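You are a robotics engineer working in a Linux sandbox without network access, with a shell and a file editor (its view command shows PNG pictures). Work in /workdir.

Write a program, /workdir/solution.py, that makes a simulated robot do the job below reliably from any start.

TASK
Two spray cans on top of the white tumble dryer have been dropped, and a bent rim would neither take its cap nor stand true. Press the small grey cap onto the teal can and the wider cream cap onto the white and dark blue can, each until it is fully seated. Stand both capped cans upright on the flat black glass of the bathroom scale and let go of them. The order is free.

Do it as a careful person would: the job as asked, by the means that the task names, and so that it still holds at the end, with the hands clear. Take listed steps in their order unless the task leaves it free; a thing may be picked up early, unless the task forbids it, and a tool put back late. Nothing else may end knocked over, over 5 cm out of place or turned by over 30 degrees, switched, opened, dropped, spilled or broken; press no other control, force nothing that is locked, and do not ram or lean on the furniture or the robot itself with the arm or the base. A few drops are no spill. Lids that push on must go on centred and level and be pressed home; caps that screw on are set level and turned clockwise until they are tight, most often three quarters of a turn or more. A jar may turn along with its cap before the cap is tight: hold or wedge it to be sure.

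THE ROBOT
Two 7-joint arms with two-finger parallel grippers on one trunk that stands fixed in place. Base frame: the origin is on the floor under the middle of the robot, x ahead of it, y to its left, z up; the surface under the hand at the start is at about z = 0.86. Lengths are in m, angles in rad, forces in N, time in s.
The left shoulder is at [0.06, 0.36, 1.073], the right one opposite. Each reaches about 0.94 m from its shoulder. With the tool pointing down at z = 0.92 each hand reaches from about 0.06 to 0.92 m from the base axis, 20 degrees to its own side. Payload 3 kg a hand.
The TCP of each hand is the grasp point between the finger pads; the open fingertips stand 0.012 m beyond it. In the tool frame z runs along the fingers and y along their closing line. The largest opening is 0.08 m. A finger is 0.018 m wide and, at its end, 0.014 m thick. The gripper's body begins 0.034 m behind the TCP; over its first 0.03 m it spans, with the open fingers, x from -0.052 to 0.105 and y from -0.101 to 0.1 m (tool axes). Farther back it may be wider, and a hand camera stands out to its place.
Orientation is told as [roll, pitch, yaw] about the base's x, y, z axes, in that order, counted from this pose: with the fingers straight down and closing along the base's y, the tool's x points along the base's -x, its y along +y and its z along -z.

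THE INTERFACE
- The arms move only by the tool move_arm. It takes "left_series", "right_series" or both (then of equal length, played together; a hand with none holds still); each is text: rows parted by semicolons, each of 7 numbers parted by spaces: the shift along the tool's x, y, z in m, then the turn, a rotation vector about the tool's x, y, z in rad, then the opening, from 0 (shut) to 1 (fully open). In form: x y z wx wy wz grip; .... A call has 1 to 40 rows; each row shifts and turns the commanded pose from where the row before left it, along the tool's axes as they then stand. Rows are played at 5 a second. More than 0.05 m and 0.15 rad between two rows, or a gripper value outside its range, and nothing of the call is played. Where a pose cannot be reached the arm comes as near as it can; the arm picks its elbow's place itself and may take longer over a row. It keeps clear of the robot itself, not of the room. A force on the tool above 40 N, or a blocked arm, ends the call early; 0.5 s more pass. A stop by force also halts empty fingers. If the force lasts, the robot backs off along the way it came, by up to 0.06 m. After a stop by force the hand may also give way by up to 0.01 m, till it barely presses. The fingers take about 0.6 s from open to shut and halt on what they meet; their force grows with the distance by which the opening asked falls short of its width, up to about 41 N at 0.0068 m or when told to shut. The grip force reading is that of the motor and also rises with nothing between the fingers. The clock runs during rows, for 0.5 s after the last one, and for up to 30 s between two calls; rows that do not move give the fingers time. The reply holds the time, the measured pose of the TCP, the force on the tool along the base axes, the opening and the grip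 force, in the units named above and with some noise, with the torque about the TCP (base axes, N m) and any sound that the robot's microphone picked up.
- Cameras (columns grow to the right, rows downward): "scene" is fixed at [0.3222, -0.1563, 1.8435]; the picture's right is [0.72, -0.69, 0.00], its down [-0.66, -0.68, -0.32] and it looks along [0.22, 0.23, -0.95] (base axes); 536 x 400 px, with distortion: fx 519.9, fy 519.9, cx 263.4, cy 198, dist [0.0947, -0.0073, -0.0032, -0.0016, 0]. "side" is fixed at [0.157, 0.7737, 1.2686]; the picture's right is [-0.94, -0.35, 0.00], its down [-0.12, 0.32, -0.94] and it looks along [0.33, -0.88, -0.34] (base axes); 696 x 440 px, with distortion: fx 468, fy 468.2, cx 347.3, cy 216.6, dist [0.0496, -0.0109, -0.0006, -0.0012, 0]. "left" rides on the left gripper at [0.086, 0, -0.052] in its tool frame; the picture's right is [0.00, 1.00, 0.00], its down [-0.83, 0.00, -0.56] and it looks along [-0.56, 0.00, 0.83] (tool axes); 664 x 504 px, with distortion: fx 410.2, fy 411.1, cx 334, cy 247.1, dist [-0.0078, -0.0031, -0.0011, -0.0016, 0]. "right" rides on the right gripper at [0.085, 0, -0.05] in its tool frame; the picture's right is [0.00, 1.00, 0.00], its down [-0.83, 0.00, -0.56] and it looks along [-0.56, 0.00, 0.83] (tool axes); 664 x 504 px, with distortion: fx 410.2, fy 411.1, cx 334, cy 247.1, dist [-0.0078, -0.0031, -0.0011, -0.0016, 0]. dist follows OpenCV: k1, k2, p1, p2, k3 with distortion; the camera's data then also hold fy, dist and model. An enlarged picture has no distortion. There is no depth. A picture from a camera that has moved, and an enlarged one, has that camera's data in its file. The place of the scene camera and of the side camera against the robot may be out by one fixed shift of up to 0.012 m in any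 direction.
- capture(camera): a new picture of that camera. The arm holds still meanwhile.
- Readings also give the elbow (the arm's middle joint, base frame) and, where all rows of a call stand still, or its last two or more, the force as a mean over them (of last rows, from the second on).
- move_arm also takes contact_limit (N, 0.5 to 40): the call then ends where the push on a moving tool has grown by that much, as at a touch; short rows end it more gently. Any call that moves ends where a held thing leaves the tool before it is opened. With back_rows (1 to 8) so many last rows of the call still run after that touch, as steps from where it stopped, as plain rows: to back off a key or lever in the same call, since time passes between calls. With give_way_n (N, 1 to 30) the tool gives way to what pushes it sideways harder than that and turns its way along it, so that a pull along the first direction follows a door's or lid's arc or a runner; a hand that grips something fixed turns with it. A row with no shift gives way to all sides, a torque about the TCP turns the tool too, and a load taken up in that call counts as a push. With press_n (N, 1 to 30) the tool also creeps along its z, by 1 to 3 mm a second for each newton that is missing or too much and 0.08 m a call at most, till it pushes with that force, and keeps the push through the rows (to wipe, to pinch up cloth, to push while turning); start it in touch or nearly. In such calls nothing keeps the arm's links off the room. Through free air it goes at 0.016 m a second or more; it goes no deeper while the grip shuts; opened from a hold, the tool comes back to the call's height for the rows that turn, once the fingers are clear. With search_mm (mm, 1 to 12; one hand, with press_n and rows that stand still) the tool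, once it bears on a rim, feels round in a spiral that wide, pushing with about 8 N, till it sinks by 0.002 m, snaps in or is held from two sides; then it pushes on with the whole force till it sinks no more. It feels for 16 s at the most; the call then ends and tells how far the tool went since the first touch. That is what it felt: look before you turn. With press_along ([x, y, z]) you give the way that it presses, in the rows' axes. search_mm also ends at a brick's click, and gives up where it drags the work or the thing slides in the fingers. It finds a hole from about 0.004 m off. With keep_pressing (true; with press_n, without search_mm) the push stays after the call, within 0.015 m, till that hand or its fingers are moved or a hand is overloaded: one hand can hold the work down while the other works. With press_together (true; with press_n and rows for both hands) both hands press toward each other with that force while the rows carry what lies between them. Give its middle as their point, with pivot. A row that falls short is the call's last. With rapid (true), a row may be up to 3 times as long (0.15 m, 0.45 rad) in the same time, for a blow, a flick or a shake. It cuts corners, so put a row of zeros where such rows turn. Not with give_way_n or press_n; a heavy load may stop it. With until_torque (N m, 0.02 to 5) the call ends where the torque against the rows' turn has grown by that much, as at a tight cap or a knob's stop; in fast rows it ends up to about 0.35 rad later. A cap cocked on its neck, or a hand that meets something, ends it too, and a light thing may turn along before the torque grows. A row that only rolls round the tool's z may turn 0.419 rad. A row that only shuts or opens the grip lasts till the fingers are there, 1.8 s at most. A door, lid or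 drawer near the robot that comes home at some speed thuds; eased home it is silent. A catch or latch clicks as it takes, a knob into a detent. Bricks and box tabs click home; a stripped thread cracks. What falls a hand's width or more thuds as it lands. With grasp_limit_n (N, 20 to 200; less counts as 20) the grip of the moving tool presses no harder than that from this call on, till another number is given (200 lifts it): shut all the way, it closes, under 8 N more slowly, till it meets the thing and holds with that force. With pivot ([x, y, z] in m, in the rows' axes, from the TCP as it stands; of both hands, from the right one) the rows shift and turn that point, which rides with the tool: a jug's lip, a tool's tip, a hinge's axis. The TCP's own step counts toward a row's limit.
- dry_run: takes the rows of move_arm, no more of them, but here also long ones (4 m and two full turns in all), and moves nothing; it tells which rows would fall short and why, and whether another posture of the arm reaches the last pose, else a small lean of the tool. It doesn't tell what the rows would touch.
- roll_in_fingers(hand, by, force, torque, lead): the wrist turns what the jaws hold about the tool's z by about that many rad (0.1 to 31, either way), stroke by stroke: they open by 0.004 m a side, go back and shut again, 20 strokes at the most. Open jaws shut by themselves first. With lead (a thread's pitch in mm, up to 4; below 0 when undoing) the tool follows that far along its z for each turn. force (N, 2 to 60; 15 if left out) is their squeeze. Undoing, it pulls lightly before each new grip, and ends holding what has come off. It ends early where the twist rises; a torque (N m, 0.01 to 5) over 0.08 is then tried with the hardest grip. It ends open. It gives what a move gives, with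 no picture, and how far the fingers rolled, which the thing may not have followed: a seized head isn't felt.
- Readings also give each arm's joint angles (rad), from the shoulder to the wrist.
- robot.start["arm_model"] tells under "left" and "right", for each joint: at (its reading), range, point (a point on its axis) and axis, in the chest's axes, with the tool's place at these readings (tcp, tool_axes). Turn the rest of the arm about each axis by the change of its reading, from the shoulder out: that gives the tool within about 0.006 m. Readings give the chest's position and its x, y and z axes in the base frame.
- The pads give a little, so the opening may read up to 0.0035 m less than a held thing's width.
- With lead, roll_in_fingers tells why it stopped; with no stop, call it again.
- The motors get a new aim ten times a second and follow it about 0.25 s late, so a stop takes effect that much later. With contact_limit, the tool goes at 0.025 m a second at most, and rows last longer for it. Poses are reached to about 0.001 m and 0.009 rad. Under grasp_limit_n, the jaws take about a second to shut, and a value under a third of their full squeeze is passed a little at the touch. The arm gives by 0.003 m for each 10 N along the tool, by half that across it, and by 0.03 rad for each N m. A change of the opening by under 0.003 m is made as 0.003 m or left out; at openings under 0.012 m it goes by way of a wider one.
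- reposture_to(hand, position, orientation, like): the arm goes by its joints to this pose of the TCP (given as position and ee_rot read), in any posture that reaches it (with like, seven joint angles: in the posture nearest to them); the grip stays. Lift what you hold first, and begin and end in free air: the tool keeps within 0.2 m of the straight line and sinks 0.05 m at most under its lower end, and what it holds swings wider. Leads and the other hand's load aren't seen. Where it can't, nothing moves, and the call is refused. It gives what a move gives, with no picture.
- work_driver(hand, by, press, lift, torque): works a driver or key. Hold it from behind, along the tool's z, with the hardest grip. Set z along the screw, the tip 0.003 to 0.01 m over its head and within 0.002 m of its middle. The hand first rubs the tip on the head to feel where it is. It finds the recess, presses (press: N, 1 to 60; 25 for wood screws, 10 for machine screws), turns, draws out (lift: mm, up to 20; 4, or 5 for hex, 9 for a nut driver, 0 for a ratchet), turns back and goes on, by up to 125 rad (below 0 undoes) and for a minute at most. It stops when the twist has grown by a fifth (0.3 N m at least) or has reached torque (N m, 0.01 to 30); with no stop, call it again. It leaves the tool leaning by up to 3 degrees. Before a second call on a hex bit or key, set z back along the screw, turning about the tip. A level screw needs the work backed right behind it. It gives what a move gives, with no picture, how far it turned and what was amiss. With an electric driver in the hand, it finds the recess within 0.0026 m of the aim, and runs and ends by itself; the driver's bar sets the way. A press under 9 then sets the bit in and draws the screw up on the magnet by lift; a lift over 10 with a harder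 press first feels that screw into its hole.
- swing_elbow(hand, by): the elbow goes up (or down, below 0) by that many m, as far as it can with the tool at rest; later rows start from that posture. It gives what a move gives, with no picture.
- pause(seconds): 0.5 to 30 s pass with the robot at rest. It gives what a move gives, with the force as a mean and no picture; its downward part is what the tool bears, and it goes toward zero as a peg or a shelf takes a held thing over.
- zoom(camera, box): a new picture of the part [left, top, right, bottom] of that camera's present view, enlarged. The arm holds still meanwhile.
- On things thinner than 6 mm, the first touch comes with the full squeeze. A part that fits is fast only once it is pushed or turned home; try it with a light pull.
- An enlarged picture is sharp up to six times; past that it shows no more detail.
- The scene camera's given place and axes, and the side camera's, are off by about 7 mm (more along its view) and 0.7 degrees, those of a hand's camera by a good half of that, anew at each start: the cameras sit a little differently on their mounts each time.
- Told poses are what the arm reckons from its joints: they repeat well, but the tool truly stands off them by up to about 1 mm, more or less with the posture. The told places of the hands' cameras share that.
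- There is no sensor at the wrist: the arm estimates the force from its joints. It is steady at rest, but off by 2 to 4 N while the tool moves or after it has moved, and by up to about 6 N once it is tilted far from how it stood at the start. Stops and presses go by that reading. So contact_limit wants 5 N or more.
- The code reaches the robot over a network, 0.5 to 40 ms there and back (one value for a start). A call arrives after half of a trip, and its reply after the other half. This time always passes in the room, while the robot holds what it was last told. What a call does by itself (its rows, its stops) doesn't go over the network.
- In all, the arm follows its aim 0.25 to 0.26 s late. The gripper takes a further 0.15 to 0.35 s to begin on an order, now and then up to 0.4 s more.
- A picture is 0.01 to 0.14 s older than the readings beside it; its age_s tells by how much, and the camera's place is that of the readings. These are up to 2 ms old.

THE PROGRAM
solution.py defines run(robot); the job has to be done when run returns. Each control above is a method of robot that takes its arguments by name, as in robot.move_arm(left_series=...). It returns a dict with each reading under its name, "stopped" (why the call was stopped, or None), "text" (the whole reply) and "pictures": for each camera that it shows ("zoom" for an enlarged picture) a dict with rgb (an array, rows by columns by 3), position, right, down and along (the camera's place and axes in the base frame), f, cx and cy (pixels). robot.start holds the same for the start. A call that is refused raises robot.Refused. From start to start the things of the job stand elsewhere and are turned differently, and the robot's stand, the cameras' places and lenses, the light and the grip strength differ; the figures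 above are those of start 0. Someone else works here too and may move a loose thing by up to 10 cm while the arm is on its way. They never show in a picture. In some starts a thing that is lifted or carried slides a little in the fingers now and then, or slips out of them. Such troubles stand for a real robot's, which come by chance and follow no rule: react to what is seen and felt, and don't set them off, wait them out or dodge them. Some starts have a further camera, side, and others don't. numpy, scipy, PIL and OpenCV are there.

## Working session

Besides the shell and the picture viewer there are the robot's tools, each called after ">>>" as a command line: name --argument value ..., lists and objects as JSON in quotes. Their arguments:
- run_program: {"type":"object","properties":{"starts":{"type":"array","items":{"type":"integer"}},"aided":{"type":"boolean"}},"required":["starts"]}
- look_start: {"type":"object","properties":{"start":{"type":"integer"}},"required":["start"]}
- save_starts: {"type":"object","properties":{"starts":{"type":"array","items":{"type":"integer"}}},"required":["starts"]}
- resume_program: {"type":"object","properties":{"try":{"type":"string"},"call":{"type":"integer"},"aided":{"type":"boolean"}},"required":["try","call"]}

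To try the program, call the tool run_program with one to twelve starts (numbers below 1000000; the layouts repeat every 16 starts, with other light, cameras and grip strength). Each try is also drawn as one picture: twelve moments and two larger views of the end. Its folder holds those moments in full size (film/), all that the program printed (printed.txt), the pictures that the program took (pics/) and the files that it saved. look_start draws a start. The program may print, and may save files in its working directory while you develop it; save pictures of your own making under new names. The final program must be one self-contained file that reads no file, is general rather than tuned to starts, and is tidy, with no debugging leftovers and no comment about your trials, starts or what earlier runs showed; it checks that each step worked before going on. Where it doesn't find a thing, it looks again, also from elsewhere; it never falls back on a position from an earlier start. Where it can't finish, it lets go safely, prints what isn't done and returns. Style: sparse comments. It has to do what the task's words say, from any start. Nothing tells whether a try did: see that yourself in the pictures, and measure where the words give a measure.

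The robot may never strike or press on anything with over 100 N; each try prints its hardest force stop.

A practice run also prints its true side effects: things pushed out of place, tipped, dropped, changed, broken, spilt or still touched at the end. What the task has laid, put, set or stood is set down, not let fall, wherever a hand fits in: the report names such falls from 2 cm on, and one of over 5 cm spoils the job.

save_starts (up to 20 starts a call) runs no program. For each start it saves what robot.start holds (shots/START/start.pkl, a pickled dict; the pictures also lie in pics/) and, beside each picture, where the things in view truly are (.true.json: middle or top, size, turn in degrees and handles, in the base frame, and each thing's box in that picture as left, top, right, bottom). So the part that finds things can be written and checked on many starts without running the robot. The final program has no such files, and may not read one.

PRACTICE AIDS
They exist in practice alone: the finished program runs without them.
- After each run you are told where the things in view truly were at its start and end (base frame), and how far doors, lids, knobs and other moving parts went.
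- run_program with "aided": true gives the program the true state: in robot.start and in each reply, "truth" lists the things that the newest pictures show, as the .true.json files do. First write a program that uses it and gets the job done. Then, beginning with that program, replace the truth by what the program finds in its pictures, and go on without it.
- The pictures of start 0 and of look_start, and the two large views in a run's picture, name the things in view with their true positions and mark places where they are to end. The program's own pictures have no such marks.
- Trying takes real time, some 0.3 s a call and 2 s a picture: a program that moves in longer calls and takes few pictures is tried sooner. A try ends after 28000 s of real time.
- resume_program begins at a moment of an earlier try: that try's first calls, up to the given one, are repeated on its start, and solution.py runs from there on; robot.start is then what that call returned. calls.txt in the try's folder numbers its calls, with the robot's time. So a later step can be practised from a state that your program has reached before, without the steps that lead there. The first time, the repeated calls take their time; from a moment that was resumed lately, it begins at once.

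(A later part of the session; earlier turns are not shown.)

```bash
cd /workdir && ls -la . src && wc -l src/*.py && cat build.py && cat src/dev.py src/eyes_truth.py src/h_fall.py
```

```text
.:
total 18004
drwxr-xr-x  7 agent agent    4096 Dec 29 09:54 .
drwxr-xr-x 22 root  root     4096 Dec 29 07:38 ..
-rw-r--r--  1 agent agent    1900 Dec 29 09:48 a.txt
-rw-r--r--  1 agent agent    1334 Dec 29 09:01 b.txt
-rw-r--r--  1 agent agent    2776 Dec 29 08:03 base.py
-rw-r--r--  1 agent agent     909 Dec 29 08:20 build.py
-rw-r--r--  1 agent agent    1141 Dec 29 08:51 cal0.py
-rw-r--r--  1 agent agent    2146 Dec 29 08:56 cal1.py
-rw-r--r--  1 agent agent    2051 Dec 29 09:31 cal2.py
-rw-r--r--  1 agent agent    1409 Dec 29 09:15 col0.py
-rw-r--r--  1 agent agent     903 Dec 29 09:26 col1.py
-rw-r--r--  1 agent agent     961 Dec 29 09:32 data.py
-rw-r--r--  1 agent agent    1118 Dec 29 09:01 ev1.py
-rw-r--r--  1 agent agent     999 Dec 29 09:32 ev2.py
-rw-r--r--  1 agent agent     817 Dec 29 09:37 ev3.py
-rw-r--r--  1 agent agent    1253 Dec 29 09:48 ev4.py
-rw-r--r--  1 agent agent     753 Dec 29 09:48 ev5.py
-rw-r--r--  1 agent agent    1162 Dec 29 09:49 ev6.py
-rw-r--r--  1 agent agent     821 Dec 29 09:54 ev7.py
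-rw-r--r--  1 agent agent     817 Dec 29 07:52 grid.py
-rw-r--r--  1 agent agent    2605 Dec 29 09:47 lay.py
-rw-r--r--  1 agent agent 1426279 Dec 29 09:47 m.png
-rw-r--r--  1 agent agent 1272943 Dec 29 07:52 m2.png
-rw-r--r--  1 agent agent 3412259 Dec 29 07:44 m_left.png
-rw-r--r--  1 agent agent 4194403 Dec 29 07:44 m_right.png
-rw-r--r--  1 agent agent 4181776 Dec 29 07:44 m_scene.png
-rw-r--r--  1 agent agent 3718594 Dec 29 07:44 m_side.png
-rw-r--r--  1 agent agent     709 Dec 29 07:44 mont.py
-rw-r--r--  1 agent agent    2377 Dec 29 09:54 ov.py
-rw-r--r--  1 agent agent    1665 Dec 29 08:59 ov2.py
-rw-r--r--  1 agent agent     464 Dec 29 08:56 pads.npy
drwxr-xr-x  2 agent agent    4096 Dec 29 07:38 pics
-rw-r--r--  1 agent agent    2370 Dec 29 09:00 prof.py
drwxr-xr-x 39 agent agent    4096 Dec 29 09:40 runs
drwxr-xr-x 38 agent agent    4096 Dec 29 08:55 shots
-rw-r--r--  1 agent agent     829 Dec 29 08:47 slides.py
-rw-r--r--  1 agent agent   51484 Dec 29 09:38 solution.py
drwxr-xr-x  2 agent agent    4096 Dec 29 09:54 src
drwxr-xr-x  3 agent agent    4096 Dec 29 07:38 start0
-rw-r--r--  1 agent agent    1640 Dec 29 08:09 t1.py
-rw-r--r--  1 agent agent    1347 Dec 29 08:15 t2.py
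-rw-r--r--  1 agent agent     694 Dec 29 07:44 tab.py
-rw-r--r--  1 agent agent     264 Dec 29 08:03 tr.sh
-rw-r--r--  1 agent agent     798 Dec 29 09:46 v1.py
-rw-r--r--  1 agent agent     450 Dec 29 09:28 v2.py
-rw-r--r--  1 agent agent     583 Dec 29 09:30 v3.py
-rw-r--r--  1 agent agent     672 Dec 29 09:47 v4.py

src:
total 116
drwxr-xr-x 2 agent agent  4096 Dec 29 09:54 .
drwxr-xr-x 7 agent agent  4096 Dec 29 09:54 ..
-rw-r--r-- 1 agent agent  4777 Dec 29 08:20 body.py
-rw-r--r-- 1 agent agent  2642 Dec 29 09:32 dev.py
-rw-r--r-- 1 agent agent 10107 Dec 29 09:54 eyes.py
-rw-r--r-- 1 agent agent  2104 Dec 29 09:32 eyes_truth.py
-rw-r--r-- 1 agent agent  3560 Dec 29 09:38 h_fall.py
-rw-r--r-- 1 agent agent   915 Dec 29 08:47 h_zoom.py
-rw-r--r-- 1 agent agent  8922 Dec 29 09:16 job.py
-rw-r--r-- 1 agent agent  5559 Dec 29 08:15 kin.py
-rw-r--r-- 1 agent agent 18468 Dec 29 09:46 plan.py
-rw-r--r-- 1 agent agent 23186 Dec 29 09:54 sight.py
-rw-r--r-- 1 agent agent  5608 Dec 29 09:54 world.py
   97 src/body.py
   39 src/dev.py
  182 src/eyes.py
   34 src/eyes_truth.py
   56 src/h_fall.py
   19 src/h_zoom.py
  196 src/job.py
  114 src/kin.py
  351 src/plan.py
  422 src/sight.py
  147 src/world.py
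 1657 total
import sys,re
mode=sys.argv[1]
mods=['kin','world','plan','body']+(['eyes_truth'] if mode=='truth' else ['sight','eyes'])+['job']+([] if mode=='final' else ['dev'])+sys.argv[2:]
local=('kin','world','plan','body','eyes','sight','job')
imports=[];parts=[]
for m in mods:
    out=[]
    for l in open(f'src/{m}.py').read().split('\n'):
        if re.match(r'(from|import) ',l):
            if l.split()[1] not in local and l not in imports: imports.append(l)
        else: out.append(l)
    parts.append('\n'.join(out).strip('\n'))
std=sorted(l for l in imports if l.split()[1] in('copy','collections','itertools'))
rest=sorted((l for l in imports if l not in std),key=lambda l:(l.startswith('from'),l))
head=open('src/head.txt').read() if mode=='final' else ''
open('solution.py','w').write(head+'\n'.join(sorted(std,key=lambda l:l.startswith('from')))+'\n\n'+'\n'.join(rest)+'\n\n'+'\n\n\n'.join(parts)+'\n')
import pickle as _pk, cv2 as _cv, traceback as _tb, time as _time
class _Spy:
    def __init__(s,robot):
        s.r=robot; s.start=robot.start; s.Refused=robot.Refused; s.last=robot.start; s.log=[]; s.tag=''; s.truth={}; s.f=open('trace.txt','w'); s.n=0; s.job=None
        s.merge(robot.start)
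    def merge(s,rep):
        for t in rep.get('truth') or []: s.truth[t['name']]=t
    def __getattr__(s,name):
        fn=getattr(s.r,name)
        def call(**kw):
            rep=fn(**kw); s.n+=1; s.merge(rep)
            if 'left_position' in rep:
                s.last=rep; h='left' if 'left_series' in kw or kw.get('hand')=='left' else 'right'
                extra=[x[:90] for x in rep['text'].split('\n') if not x.startswith(('left_','right_','chest','time_s','stops so')) and 'joints allow' not in x]
                where='/'.join(f.name for f in _tb.extract_stack()[-6:-1] if f.name not in('play','glide','work','run','_run'))
                print(s.n,where,h[0],rep['time_s'],rep[h+'_position'],np.round(rep[h+'_ee_rot'],2).tolist(),'F',rep[h+'_force'],'g',rep[h+'_finger_gap'],rep[h+'_grasp_force'],'q',np.round(rep[h+'_joint angles'],1).tolist(),extra or '',file=s.f,flush=True)
            for c,p in rep.get('pictures',{}).items():
                j=s.job; p=dict(p); p['png']=_cv.imencode('.png',p.pop('rgb'))[1]
                s.log.append(dict(v=1,n=s.n,cam=kw.get('camera'),kind=c,tag=s.tag,pic=p,reading={k:v for k,v in s.last.items() if k.startswith(('left_','right_','time'))},truth={k:dict(v) for k,v in s.truth.items()},now=[t['name'] for t in rep.get('truth') or []],
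                    hand=j.hand,hold=tuple(j.hold) if j.hold else None,capped=set(j.world.capped),places={k:(v.foot,v.axis) for k,v in j.world.places.items()},
                    dryer=j.world.dryer and (j.world.dryer.top,j.world.dryer.yaw),scale=j.world.scale and (j.world.scale.top,j.world.scale.yaw)))
            return rep
        return call
def run(robot):
    spy=_Spy(robot); t=_time.process_time()
    try:
        job=spy.job=Job(spy)
        nxt=job.planner.next_step
        def told(*a):
            st=nxt(*a)
            print('STEP',st and (st.name,st.hand,round(np.degrees(st.grip)),st.pick.round(3).tolist(),st.put.round(3).tolist(),round(st.cost,1)),file=spy.f,flush=True)
            return st
        job.planner.next_step=told
        if '_harness' in globals(): _harness(job,spy)
        job.work()
    finally:
        start={k:v for k,v in robot.start.items() if k!='pictures'}
        _pk.dump(dict(start=start,log=spy.log),open('log.pkl','wb'))
        print('cpu %.0f s'%(_time.process_time()-t),file=spy.f,flush=True)
NAMES={'air freshener bottle':'teal can','air freshener can':'blue can','air freshener cap':'grey cap','lid':'cream cap'}
class Eyes:
    def __init__(s,robot,body,arms,world):
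        s.r,s.body,s.world=robot,body,world
        tr={t['name']:t for t in robot.start['truth']}
        if 'ironing press lid' in tr: d=np.array(tr['ironing press lid']['centre'][:2])-(0.672,-0.6)
        else: d=np.array(tr['air freshener cap']['centre'][:2])-(0.42,-0.12)
        world.dryer=Slab([0.58+d[0],0.11+d[1],0.85],0); s.first=True
    def shoot(s,cams):
        for c in cams:
            if c in s.r.start['pictures']: s.r.capture(camera=c)
    def update(s):
        tr=s.r.truth; w=s.world; moved=False
        sc=tr['bathroom scale pan']; yaw=np.radians(sc['yaw']-90); new=Slab(np.array(sc['top'])+0.018*heading(yaw),yaw)
        if w.scale is not None and np.linalg.norm(new.top-w.scale.top)>0.01: moved=True; print('scale moved',new.top-w.scale.top)
        w.scale=new
        if s.first and 'lid' not in tr: w.places['cream cap']=Place([new.top[0]+0.1,new.top[1]-0.23,0.85])
        for k,n in NAMES.items():
            if k in tr and (s.first or n in w.places):
                t=tr[k]; p=Place([*t['centre'][:2],w.floor(np.array(t['centre']))])
                if n in w.places and np.linalg.norm(p.foot-w.places[n].foot)>0.01: moved=True; print(n,'moved',(p.foot-w.places[n].foot).round(3),'at',s.body.reading['time_s'])
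                w.places[n]=p
        s.first=False
        return moved
    def survey(s):
        s.r.tag='survey'; s.shoot(['scene','right','left','side']); s.update()
    def changed(s,hand,name=None):
        s.r.tag='close '+name if name else 'high'; s.shoot([hand,'scene']); return s.update()
    def held(s,hand,hold):
        t=s.r.truth[{v:k for k,v in NAMES.items()}[hold.name]]
        p,R=s.body.measured(hand); e=np.array(t['centre'])-held_place(hold,p,R).at(height_of(hold.name)/2)
        s.r.tag='held'
        if np.abs(e).max()>0.0015 or t['tilt']>1: print('held off',hold.name,e.round(4),t['tilt']); hold=hold._replace(foot=hold.foot+e@R)
        return hold
def _harness(job,spy):
    rng=np.random.default_rng(int(abs(spy.start['pictures']['scene']['position'][0])*1e4))
    INV={v:k for k,v in NAMES.items()}
    def sync(n,axis):
        t=spy.truth[INV[n]]; w=job.world
        if t['tilt']<20: axis=UP
        elif t['tilt']>160: axis=-UP
        elif axis is None or abs(axis[2])>.5: axis=None
        print(n,t['centre'],t['yaw'],t['tilt'],None if axis is None else np.round(axis,2),file=spy.f)
        w.places[n]=Place(np.array(t['centre'])-(UP if axis is None else axis)*height_of(n)/2,UP if axis is None else axis)
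        return axis is not None
    def looks(n,known):
        w=job.world; c=w.places[n].at(height_of(n)/2); spy.tag=('fallen ' if known else 'dropped ')+n
        if c[2]<.8: return
        for k in range(3):
            for _ in range(20):
                hand=job.hand; yaw=np.arctan2(*(c-job.planner.arms[hand].shoulder)[1::-1])+rng.uniform(-1.2,1.2); lean=rng.choice([-.5,-.25,0,.2])
                pose=viewpoint(np.r_[c+UP*[.2,.08,.08][k],yaw,lean],c,-0.1,0.15)
                try: job.travel([pose]); break
                except Trouble: pass
            else: continue
            spy.capture(camera=hand); sync(n,w.places[n].axis if known else None)
        job.park(); spy.tag='survey '+spy.tag; job.eyes.shoot(['right','left'])
    def do(steps):
        for st in steps[:25]:
            if job.hand not in (None,st.hand): job.park()
            job.hand=st.hand; j=job.body.joints(st.hand)
            there=job.planner.travel(job.world,st.hand,j,job.body.pose[st.hand],st.pick,opening=opening_for(st.name),skip=(st.name,))
            if there and job.planner.carry(job.world,st.hand,there[1],hold_of(job.world,st.name,st.grip),st.pick,hover_for(job.world,st)):
                print('STEP',st.name,st.hand,round(np.degrees(st.grip)),st.pick.round(2),st.put.round(2),file=spy.f); job.take(st); return st
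    def spots(n):
        w=job.world; out=[]
        for _ in range(200):
            f=w.dryer.point(rng.uniform(-.2,.12),rng.uniform(-.22,.22)); f[2]=w.floor(f)
            if (w.off_scale(f)>.05 or (w.off_scale(f)<-.05 and rng.random()<.15)) and job.planner.free(w,n,Place(f))>.06: out.append(f)
        return out[:8]
    def work():
        job.begin(); w=job.world; job.eyes.changed=lambda *a:False
        for n in CAN_OF:
            try:
                mode='lie'
                if mode=='drop':
                    st=do(job.planner.transfers(w,n,[(Place(f+.17*UP),0) for f in spots(n)]))
                    if not st: continue
                    job.bring(st,[st.put]); job.body.fingers(job.hand,.08); job.hold=None; spy.pause(seconds=2); spy.tag='x'
                    spy.capture(camera=job.hand); spy.capture(camera='scene'); looks(n,sync(n,None)); continue
                for turn_over in (False,True):
                    if turn_over: goals=[(Place(f+height_of(n)*UP,-UP),0) for f in spots(n)]
                    else: goals=[(Place(f+radius_of(n)*UP-heading(a)*height_of(n)/2,heading(a)),0) for f in spots(n) for a in rng.uniform(0,6.28,2)]
                    st=do(job.planner.transfers(w,n,goals))
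                    if not st: print('no way',n,turn_over); break
                    job.shift(st); spy.tag='x'; spy.pause(seconds=1); spy.capture(camera=job.hand); looks(n,sync(n,w.places[n].axis))
            except Trouble as t:
                print('trouble',n,t); job.body.fingers(job.hand,.08); job.hold=None; job.body.move(job.hand,[shifted(job.body.pose[job.hand],.08*UP)]); job.park(); return
        job.park()
    job.work=work
```

```bash
cd /workdir && cat src/kin.py src/world.py
```

```text
import numpy as np
from scipy.spatial.transform import Rotation as Rot

UP = np.array([0.0, 0.0, 1.0])
DOWN_TOOL = np.diag([-1.0, 1.0, -1.0])
HANDS = ("right", "left")


def unit(v):
    return v / (np.linalg.norm(v, axis=-1, keepdims=True) + 1e-12)


def turn(rotvec):
    return Rot.from_rotvec(rotvec).as_matrix()


def heading(yaw):
    yaw = np.asarray(yaw, float)
    return np.stack([np.cos(yaw), np.sin(yaw), 0 * yaw], -1)


def tool_axes(pose):
    """A pose is (x, y, z, yaw, lean): the fingers lean toward the yaw and close on a level line."""
    ahead, lean = heading(pose[..., 3]), pose[..., 4:5]
    return np.stack([-ahead * np.cos(lean) - UP * np.sin(lean), np.cross(UP, ahead),
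                     ahead * np.sin(lean) - UP * np.cos(lean)], -1)


def shifted(pose, shift):
    return pose + np.r_[shift, 0, 0]


def hand_balls():
    """The gripper as balls (x, y, z, radius) in the tool frame, without its fingers."""
    balls = [(0, y, -0.056, 0.024) for y in np.linspace(-0.081, 0.081, 9)]
    balls += [(0, y, -0.084, 0.029) for y in np.linspace(-0.077, 0.077, 7)]
    balls += [(x, y, -0.042, 0.009) for x in (-0.013, 0.013) for y in (-0.094, -0.03, 0, 0.03, 0.094)]
    balls += [(-0.04, y, z, 0.015) for y in (-0.007, 0.007) for z in (-0.053, -0.074)]
    balls += [(0.094, 0, -0.066, 0.021), (0.068, 0, -0.08, 0.012), (0.046, 0, -0.091, 0.012)]
    balls += [(x, y, -0.128, 0.024) for x in (-0.02, 0.02) for y in (-0.074, -0.05, 0.05, 0.074)]
    balls += [(0, 0, -0.125, 0.047), (0, 0, -0.155, 0.047)]
    return np.array(balls)


def finger_balls(gap):
    return np.array([(0, s * (gap / 2 + y), z, r) for s in (-1, 1)
                     for y, z, r in ((0.007, 0.003, 0.0105), (0.009, -0.01, 0.011), (0.018, -0.025, 0.013))])


class Arm:
    """Kinematics of one arm, for many postures at a time."""

    def __init__(self, start, hand):
        model = start["arm_model"][hand]
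        chest, axes = np.array(start["chest position"]), np.array(start["chest axes"])
        self.side = 1 if hand == "left" else -1
        self.at = np.array(model["at"])
        self.low, self.high = np.array(model["range"]).T
        self.point = np.array(model["point"]) @ axes + chest
        self.axis = unit(np.array(model["axis"]) @ axes)
        self.tcp = np.array(model["tcp"]) @ axes + chest
        self.tool = Rot.from_matrix((np.array(model["tool_axes"]) @ axes).T).as_matrix()
        self.shoulder, elbow, wrist = self.point[1], self.point[3], self.point[4]
        fore = self.axis[4] * np.sign(self.axis[4] @ (wrist - elbow))
        inner, out = -self.side * self.axis[5], self.tool[:, 2]
        across = self.tcp - wrist - out * (out @ (self.tcp - wrist))
        links = [(2, self.point[2] * k + self.shoulder * (1 - k), 0.085) for k in (0.3, 0.65)]
        links += [(2, elbow, 0.1)] + [(3, wrist - k * fore, 0.07) for k in (0.34, 0.28, 0.22)]
        links += [(4, wrist - a * fore + b * inner, r) for a, b, r in (
            (0.18, 0.04, 0.055), (0.14, 0.07, 0.045), (0.1, 0.085, 0.042), (0.055, 0.09, 0.045),
            (0, 0.08, 0.058), (0, 0.035, 0.054))]
        links += [(5, wrist + a * across + b * out, r) for a, b, r in (
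            (0, 0, 0.06), (0.5, 0, 0.055), (1, 0.015, 0.052), (1, -0.025, 0.052))]
        links += [(5, wrist + across + 0.02 * d - 0.057 * out, 0.032) for d in (inner, -inner, unit(across), -unit(across))]
        links += [(5, wrist + a * across - 0.025 * inner, r) for a, r in ((0, 0.056), (0.5, 0.042))]
        self.link = np.array([k for k, _, _ in links])
        self.centre = np.array([c for _, c, _ in links])
        self.radius = np.array([r for _, _, r in links])

    def frames(self, q):
        rots, shifts = [], []
        rot, shift = np.eye(3)[None], np.zeros((1, 3))
        for j in range(7):
            angle, k = (q[:, j] - self.at[j])[:, None, None], np.cross(np.eye(3), self.axis[j])
            step = np.eye(3) + np.sin(angle) * k + (1 - np.cos(angle)) * (k @ k)
            shift = shift + (rot @ (self.point[j] - step @ self.point[j])[..., None])[..., 0]
            rot = rot @ step
            rots.append(rot)
            shifts.append(shift)
        return np.stack(rots, 1), np.stack(shifts, 1)

    def balls(self, q):
        rots, shifts = self.frames(q)
        return (rots[:, self.link] @ self.centre[..., None])[..., 0] + shifts[:, self.link]

    def solve(self, q, poses, rounds):
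        """Least joint motion from q toward the poses; gives the joints and what is missing."""
        p, rot = poses[:, :3], tool_axes(poses)
        for _ in range(rounds):
            rots, shifts = self.frames(q)
            tcp = rots[:, 6] @ self.tcp + shifts[:, 6]
            axis = (rots @ self.axis[..., None])[..., 0]
            point = (rots @ self.point[..., None])[..., 0] + shifts
            jac = np.concatenate([np.cross(axis, tcp[:, None] - point), 0.3 * axis], 2)
            twist = 0.5 * np.cross(rots[:, 6] @ self.tool, rot, axis=1).sum(2)
            error = np.concatenate([p - tcp, 0.3 * twist], 1)
            ease = 0.15 * (np.maximum(0, self.low + 0.2 - q) - np.maximum(0, q - self.high + 0.2))
            rest = error - (ease[:, None] @ jac)[:, 0]
            gain = np.linalg.solve(jac.transpose(0, 2, 1) @ jac + 3e-4 * np.eye(6), rest[..., None])
            step = ease + (jac @ gain)[..., 0]
            step /= np.maximum(1, np.abs(step).max(1, keepdims=True) / 0.4)
            q = np.clip(q + step, self.low, self.high)
            q[:, 3] = np.maximum(q[:, 3], 0.55)
        return q, np.linalg.norm(error, axis=1)
import copy
from kin import *

# Outlines as (height, radius) from the foot up.
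SHAPES = {
    "teal can": [(0, 0.027), (0.150, 0.027), (0.166, 0.0225), (0.172, 0.019), (0.172, 0.0165),
                 (0.180, 0.0165), (0.180, 0.007), (0.199, 0.007)],
    "blue can": [(0, 0.0285), (0.162, 0.0285), (0.183, 0.016), (0.183, 0.008), (0.195, 0.008)],
    "cream cap": [(0, 0.0285), (0.052, 0.0285)],
    "grey cap": [(0, 0.019), (0.041, 0.019)],
}
CAP_OF = {"teal can": "grey cap", "blue can": "cream cap"}
CAN_OF = {cap: can for can, cap in CAP_OF.items()}
SEAT = {"teal can": 0.1724, "blue can": 0.164}
SHOULDER = {"teal can": 0.150, "blue can": 0.162}
DRYER_HALF, DRYER_HEIGHT = np.array([0.288, 0.299]), 0.85
SCALE_HALF, SCALE_HEIGHT = 0.15, 0.024
# Boxes to keep off, from the middle of the dryer's top: counter, press, wall, shelf and its bracket.
FURNITURE = np.array([
    [(-0.32, -2, -1), (0.32, -0.32, 0.04)], [(-0.32, -2, 0), (-0.09, -0.72, 0.25)],
    [(-0.14, -1.1, 0), (0.32, -0.40, 0.13)], [(0.09, -1.1, 0), (0.32, -0.41, 0.32)],
    [(0.03, -1.1, 0.3), (0.32, -0.41, 0.52)], [(0.32, -2, -1), (1, 2, 2)],
    [(0.12, -2, 0.545), (0.32, 0.19, 1.5)], [(0.16, -0.025, 0.49), (0.32, 0.005, 0.55)],
    [(0.24, -0.025, 0.43), (0.32, 0.005, 0.5)]])
FLOOR_SLACK = 0.02


def radius_of(name):
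    return SHAPES[name][0][1]


def height_of(name):
    return SHAPES[name][-1][0]


def box_distance(points, low, high):
    out = np.abs(points - (np.add(low, high) / 2).astype(points.dtype)) - (np.subtract(high, low) / 2)
    x, y, z = out[..., 0], out[..., 1], out[..., 2]
    inside = np.minimum(np.maximum(np.maximum(x, y), z), 0)
    return np.sqrt(np.maximum(x, 0) ** 2 + np.maximum(y, 0) ** 2 + np.maximum(z, 0) ** 2) + inside


def cylinder_distance(points, foot, axis, radius, length):
    offset = points - foot
    along = offset @ axis
    out = np.sqrt(np.maximum(np.einsum("...i,...i", offset, offset) - along ** 2, 0)) - radius
    along = np.abs(along - length / 2) - length / 2
    return np.hypot(np.maximum(out, 0), np.maximum(along, 0)) + np.minimum(np.maximum(out, along), 0)


class Place:
    """Where a round thing is: the middle of its foot (a cap's open end) and its axis."""

    def __init__(self, foot, axis=UP):
        self.foot, self.axis = np.array(foot, float), np.array(axis, float)

    def at(self, height):
        return self.foot + height * self.axis

    @property
    def upright(self):
        return self.axis[2] > 0.9

    @property
    def lying(self):
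        return abs(self.axis[2]) < 0.5


class Slab:
    """A level rectangle: the middle of its top and its turn."""

    def __init__(self, top, yaw):
        self.top, self.yaw = np.array(top, float), yaw
        self.axes = turn(yaw * UP)

    def local(self, points):
        return (points - self.top) @ self.axes

    def point(self, x, y):
        return self.top + self.axes @ (x, y, 0)


class World:
    """What is known of the room. A seated cap is part of its can."""

    def __init__(self):
        self.dryer = self.scale = None
        self.places = {}
        self.capped = set()

    def after(self, name, place):
        """The world as it would be with the thing at that place (None: lifted out)."""
        other = copy.copy(self)
        other.places = {n: p for n, p in self.places.items() if n != name}
        other.capped = set(self.capped)
        if place is not None:
            other.places[name] = place
        return other

    def after_capping(self, can):
        other = self.after(CAP_OF[can], None)
        other.capped.add(can)
        return other

    def height(self, name):
        return SEAT[name] + height_of(CAP_OF[name]) if name in self.capped else height_of(name)

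    def solids(self, name):
        if name in CAN_OF:
            return [(radius_of(name), height_of(name))]
        neck = radius_of(CAP_OF[name]) if name in self.capped else 0.017
        return [(radius_of(name), SEAT[name]), (neck, self.height(name))]

    def off_scale(self, points):
        """Level distance from the scale's edge, below 0 over the scale."""
        flat = self.scale.local(points) * (1, 1, 0)
        return box_distance(flat, (-SCALE_HALF, -SCALE_HALF, -1), (SCALE_HALF, SCALE_HALF, 1))

    def floor(self, point):
        return np.where(self.off_scale(point) < 0, self.scale.top[2], self.dryer.top[2])

    def on_glass(self, name):
        place = self.places[name]
        x, y, _ = self.scale.local(place.foot)
        return place.upright and -0.1 < x < 0.063 and abs(y) < 0.11

    def finished(self, can):
        return can in self.capped and can in self.places and self.on_glass(can)

    def room_gap(self, points, radii):
        """Room between balls and the furniture; the known tops below may be passed more closely."""
        local = self.dryer.local(points)
        gap = box_distance(local, (*-DRYER_HALF, -1), (*DRYER_HALF, 0))
        scale = box_distance(self.scale.local(points), (-SCALE_HALF, -SCALE_HALF, -1), (SCALE_HALF, SCALE_HALF, 0))
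        gap = np.minimum(gap, scale) - radii
        gap += np.clip(2 * gap, 0, FLOOR_SLACK)
        for low, high in FURNITURE:
            gap = np.minimum(gap, box_distance(local, low, high) - radii)
        return gap

    def things_distance(self, points, skip=()):
        distance = np.ones(points.shape[:-1])
        for name, place in self.places.items():
            if name not in skip:
                for radius, length in self.solids(name):
                    distance = np.minimum(distance, cylinder_distance(points, place.foot, place.axis, radius, length))
        return distance
```

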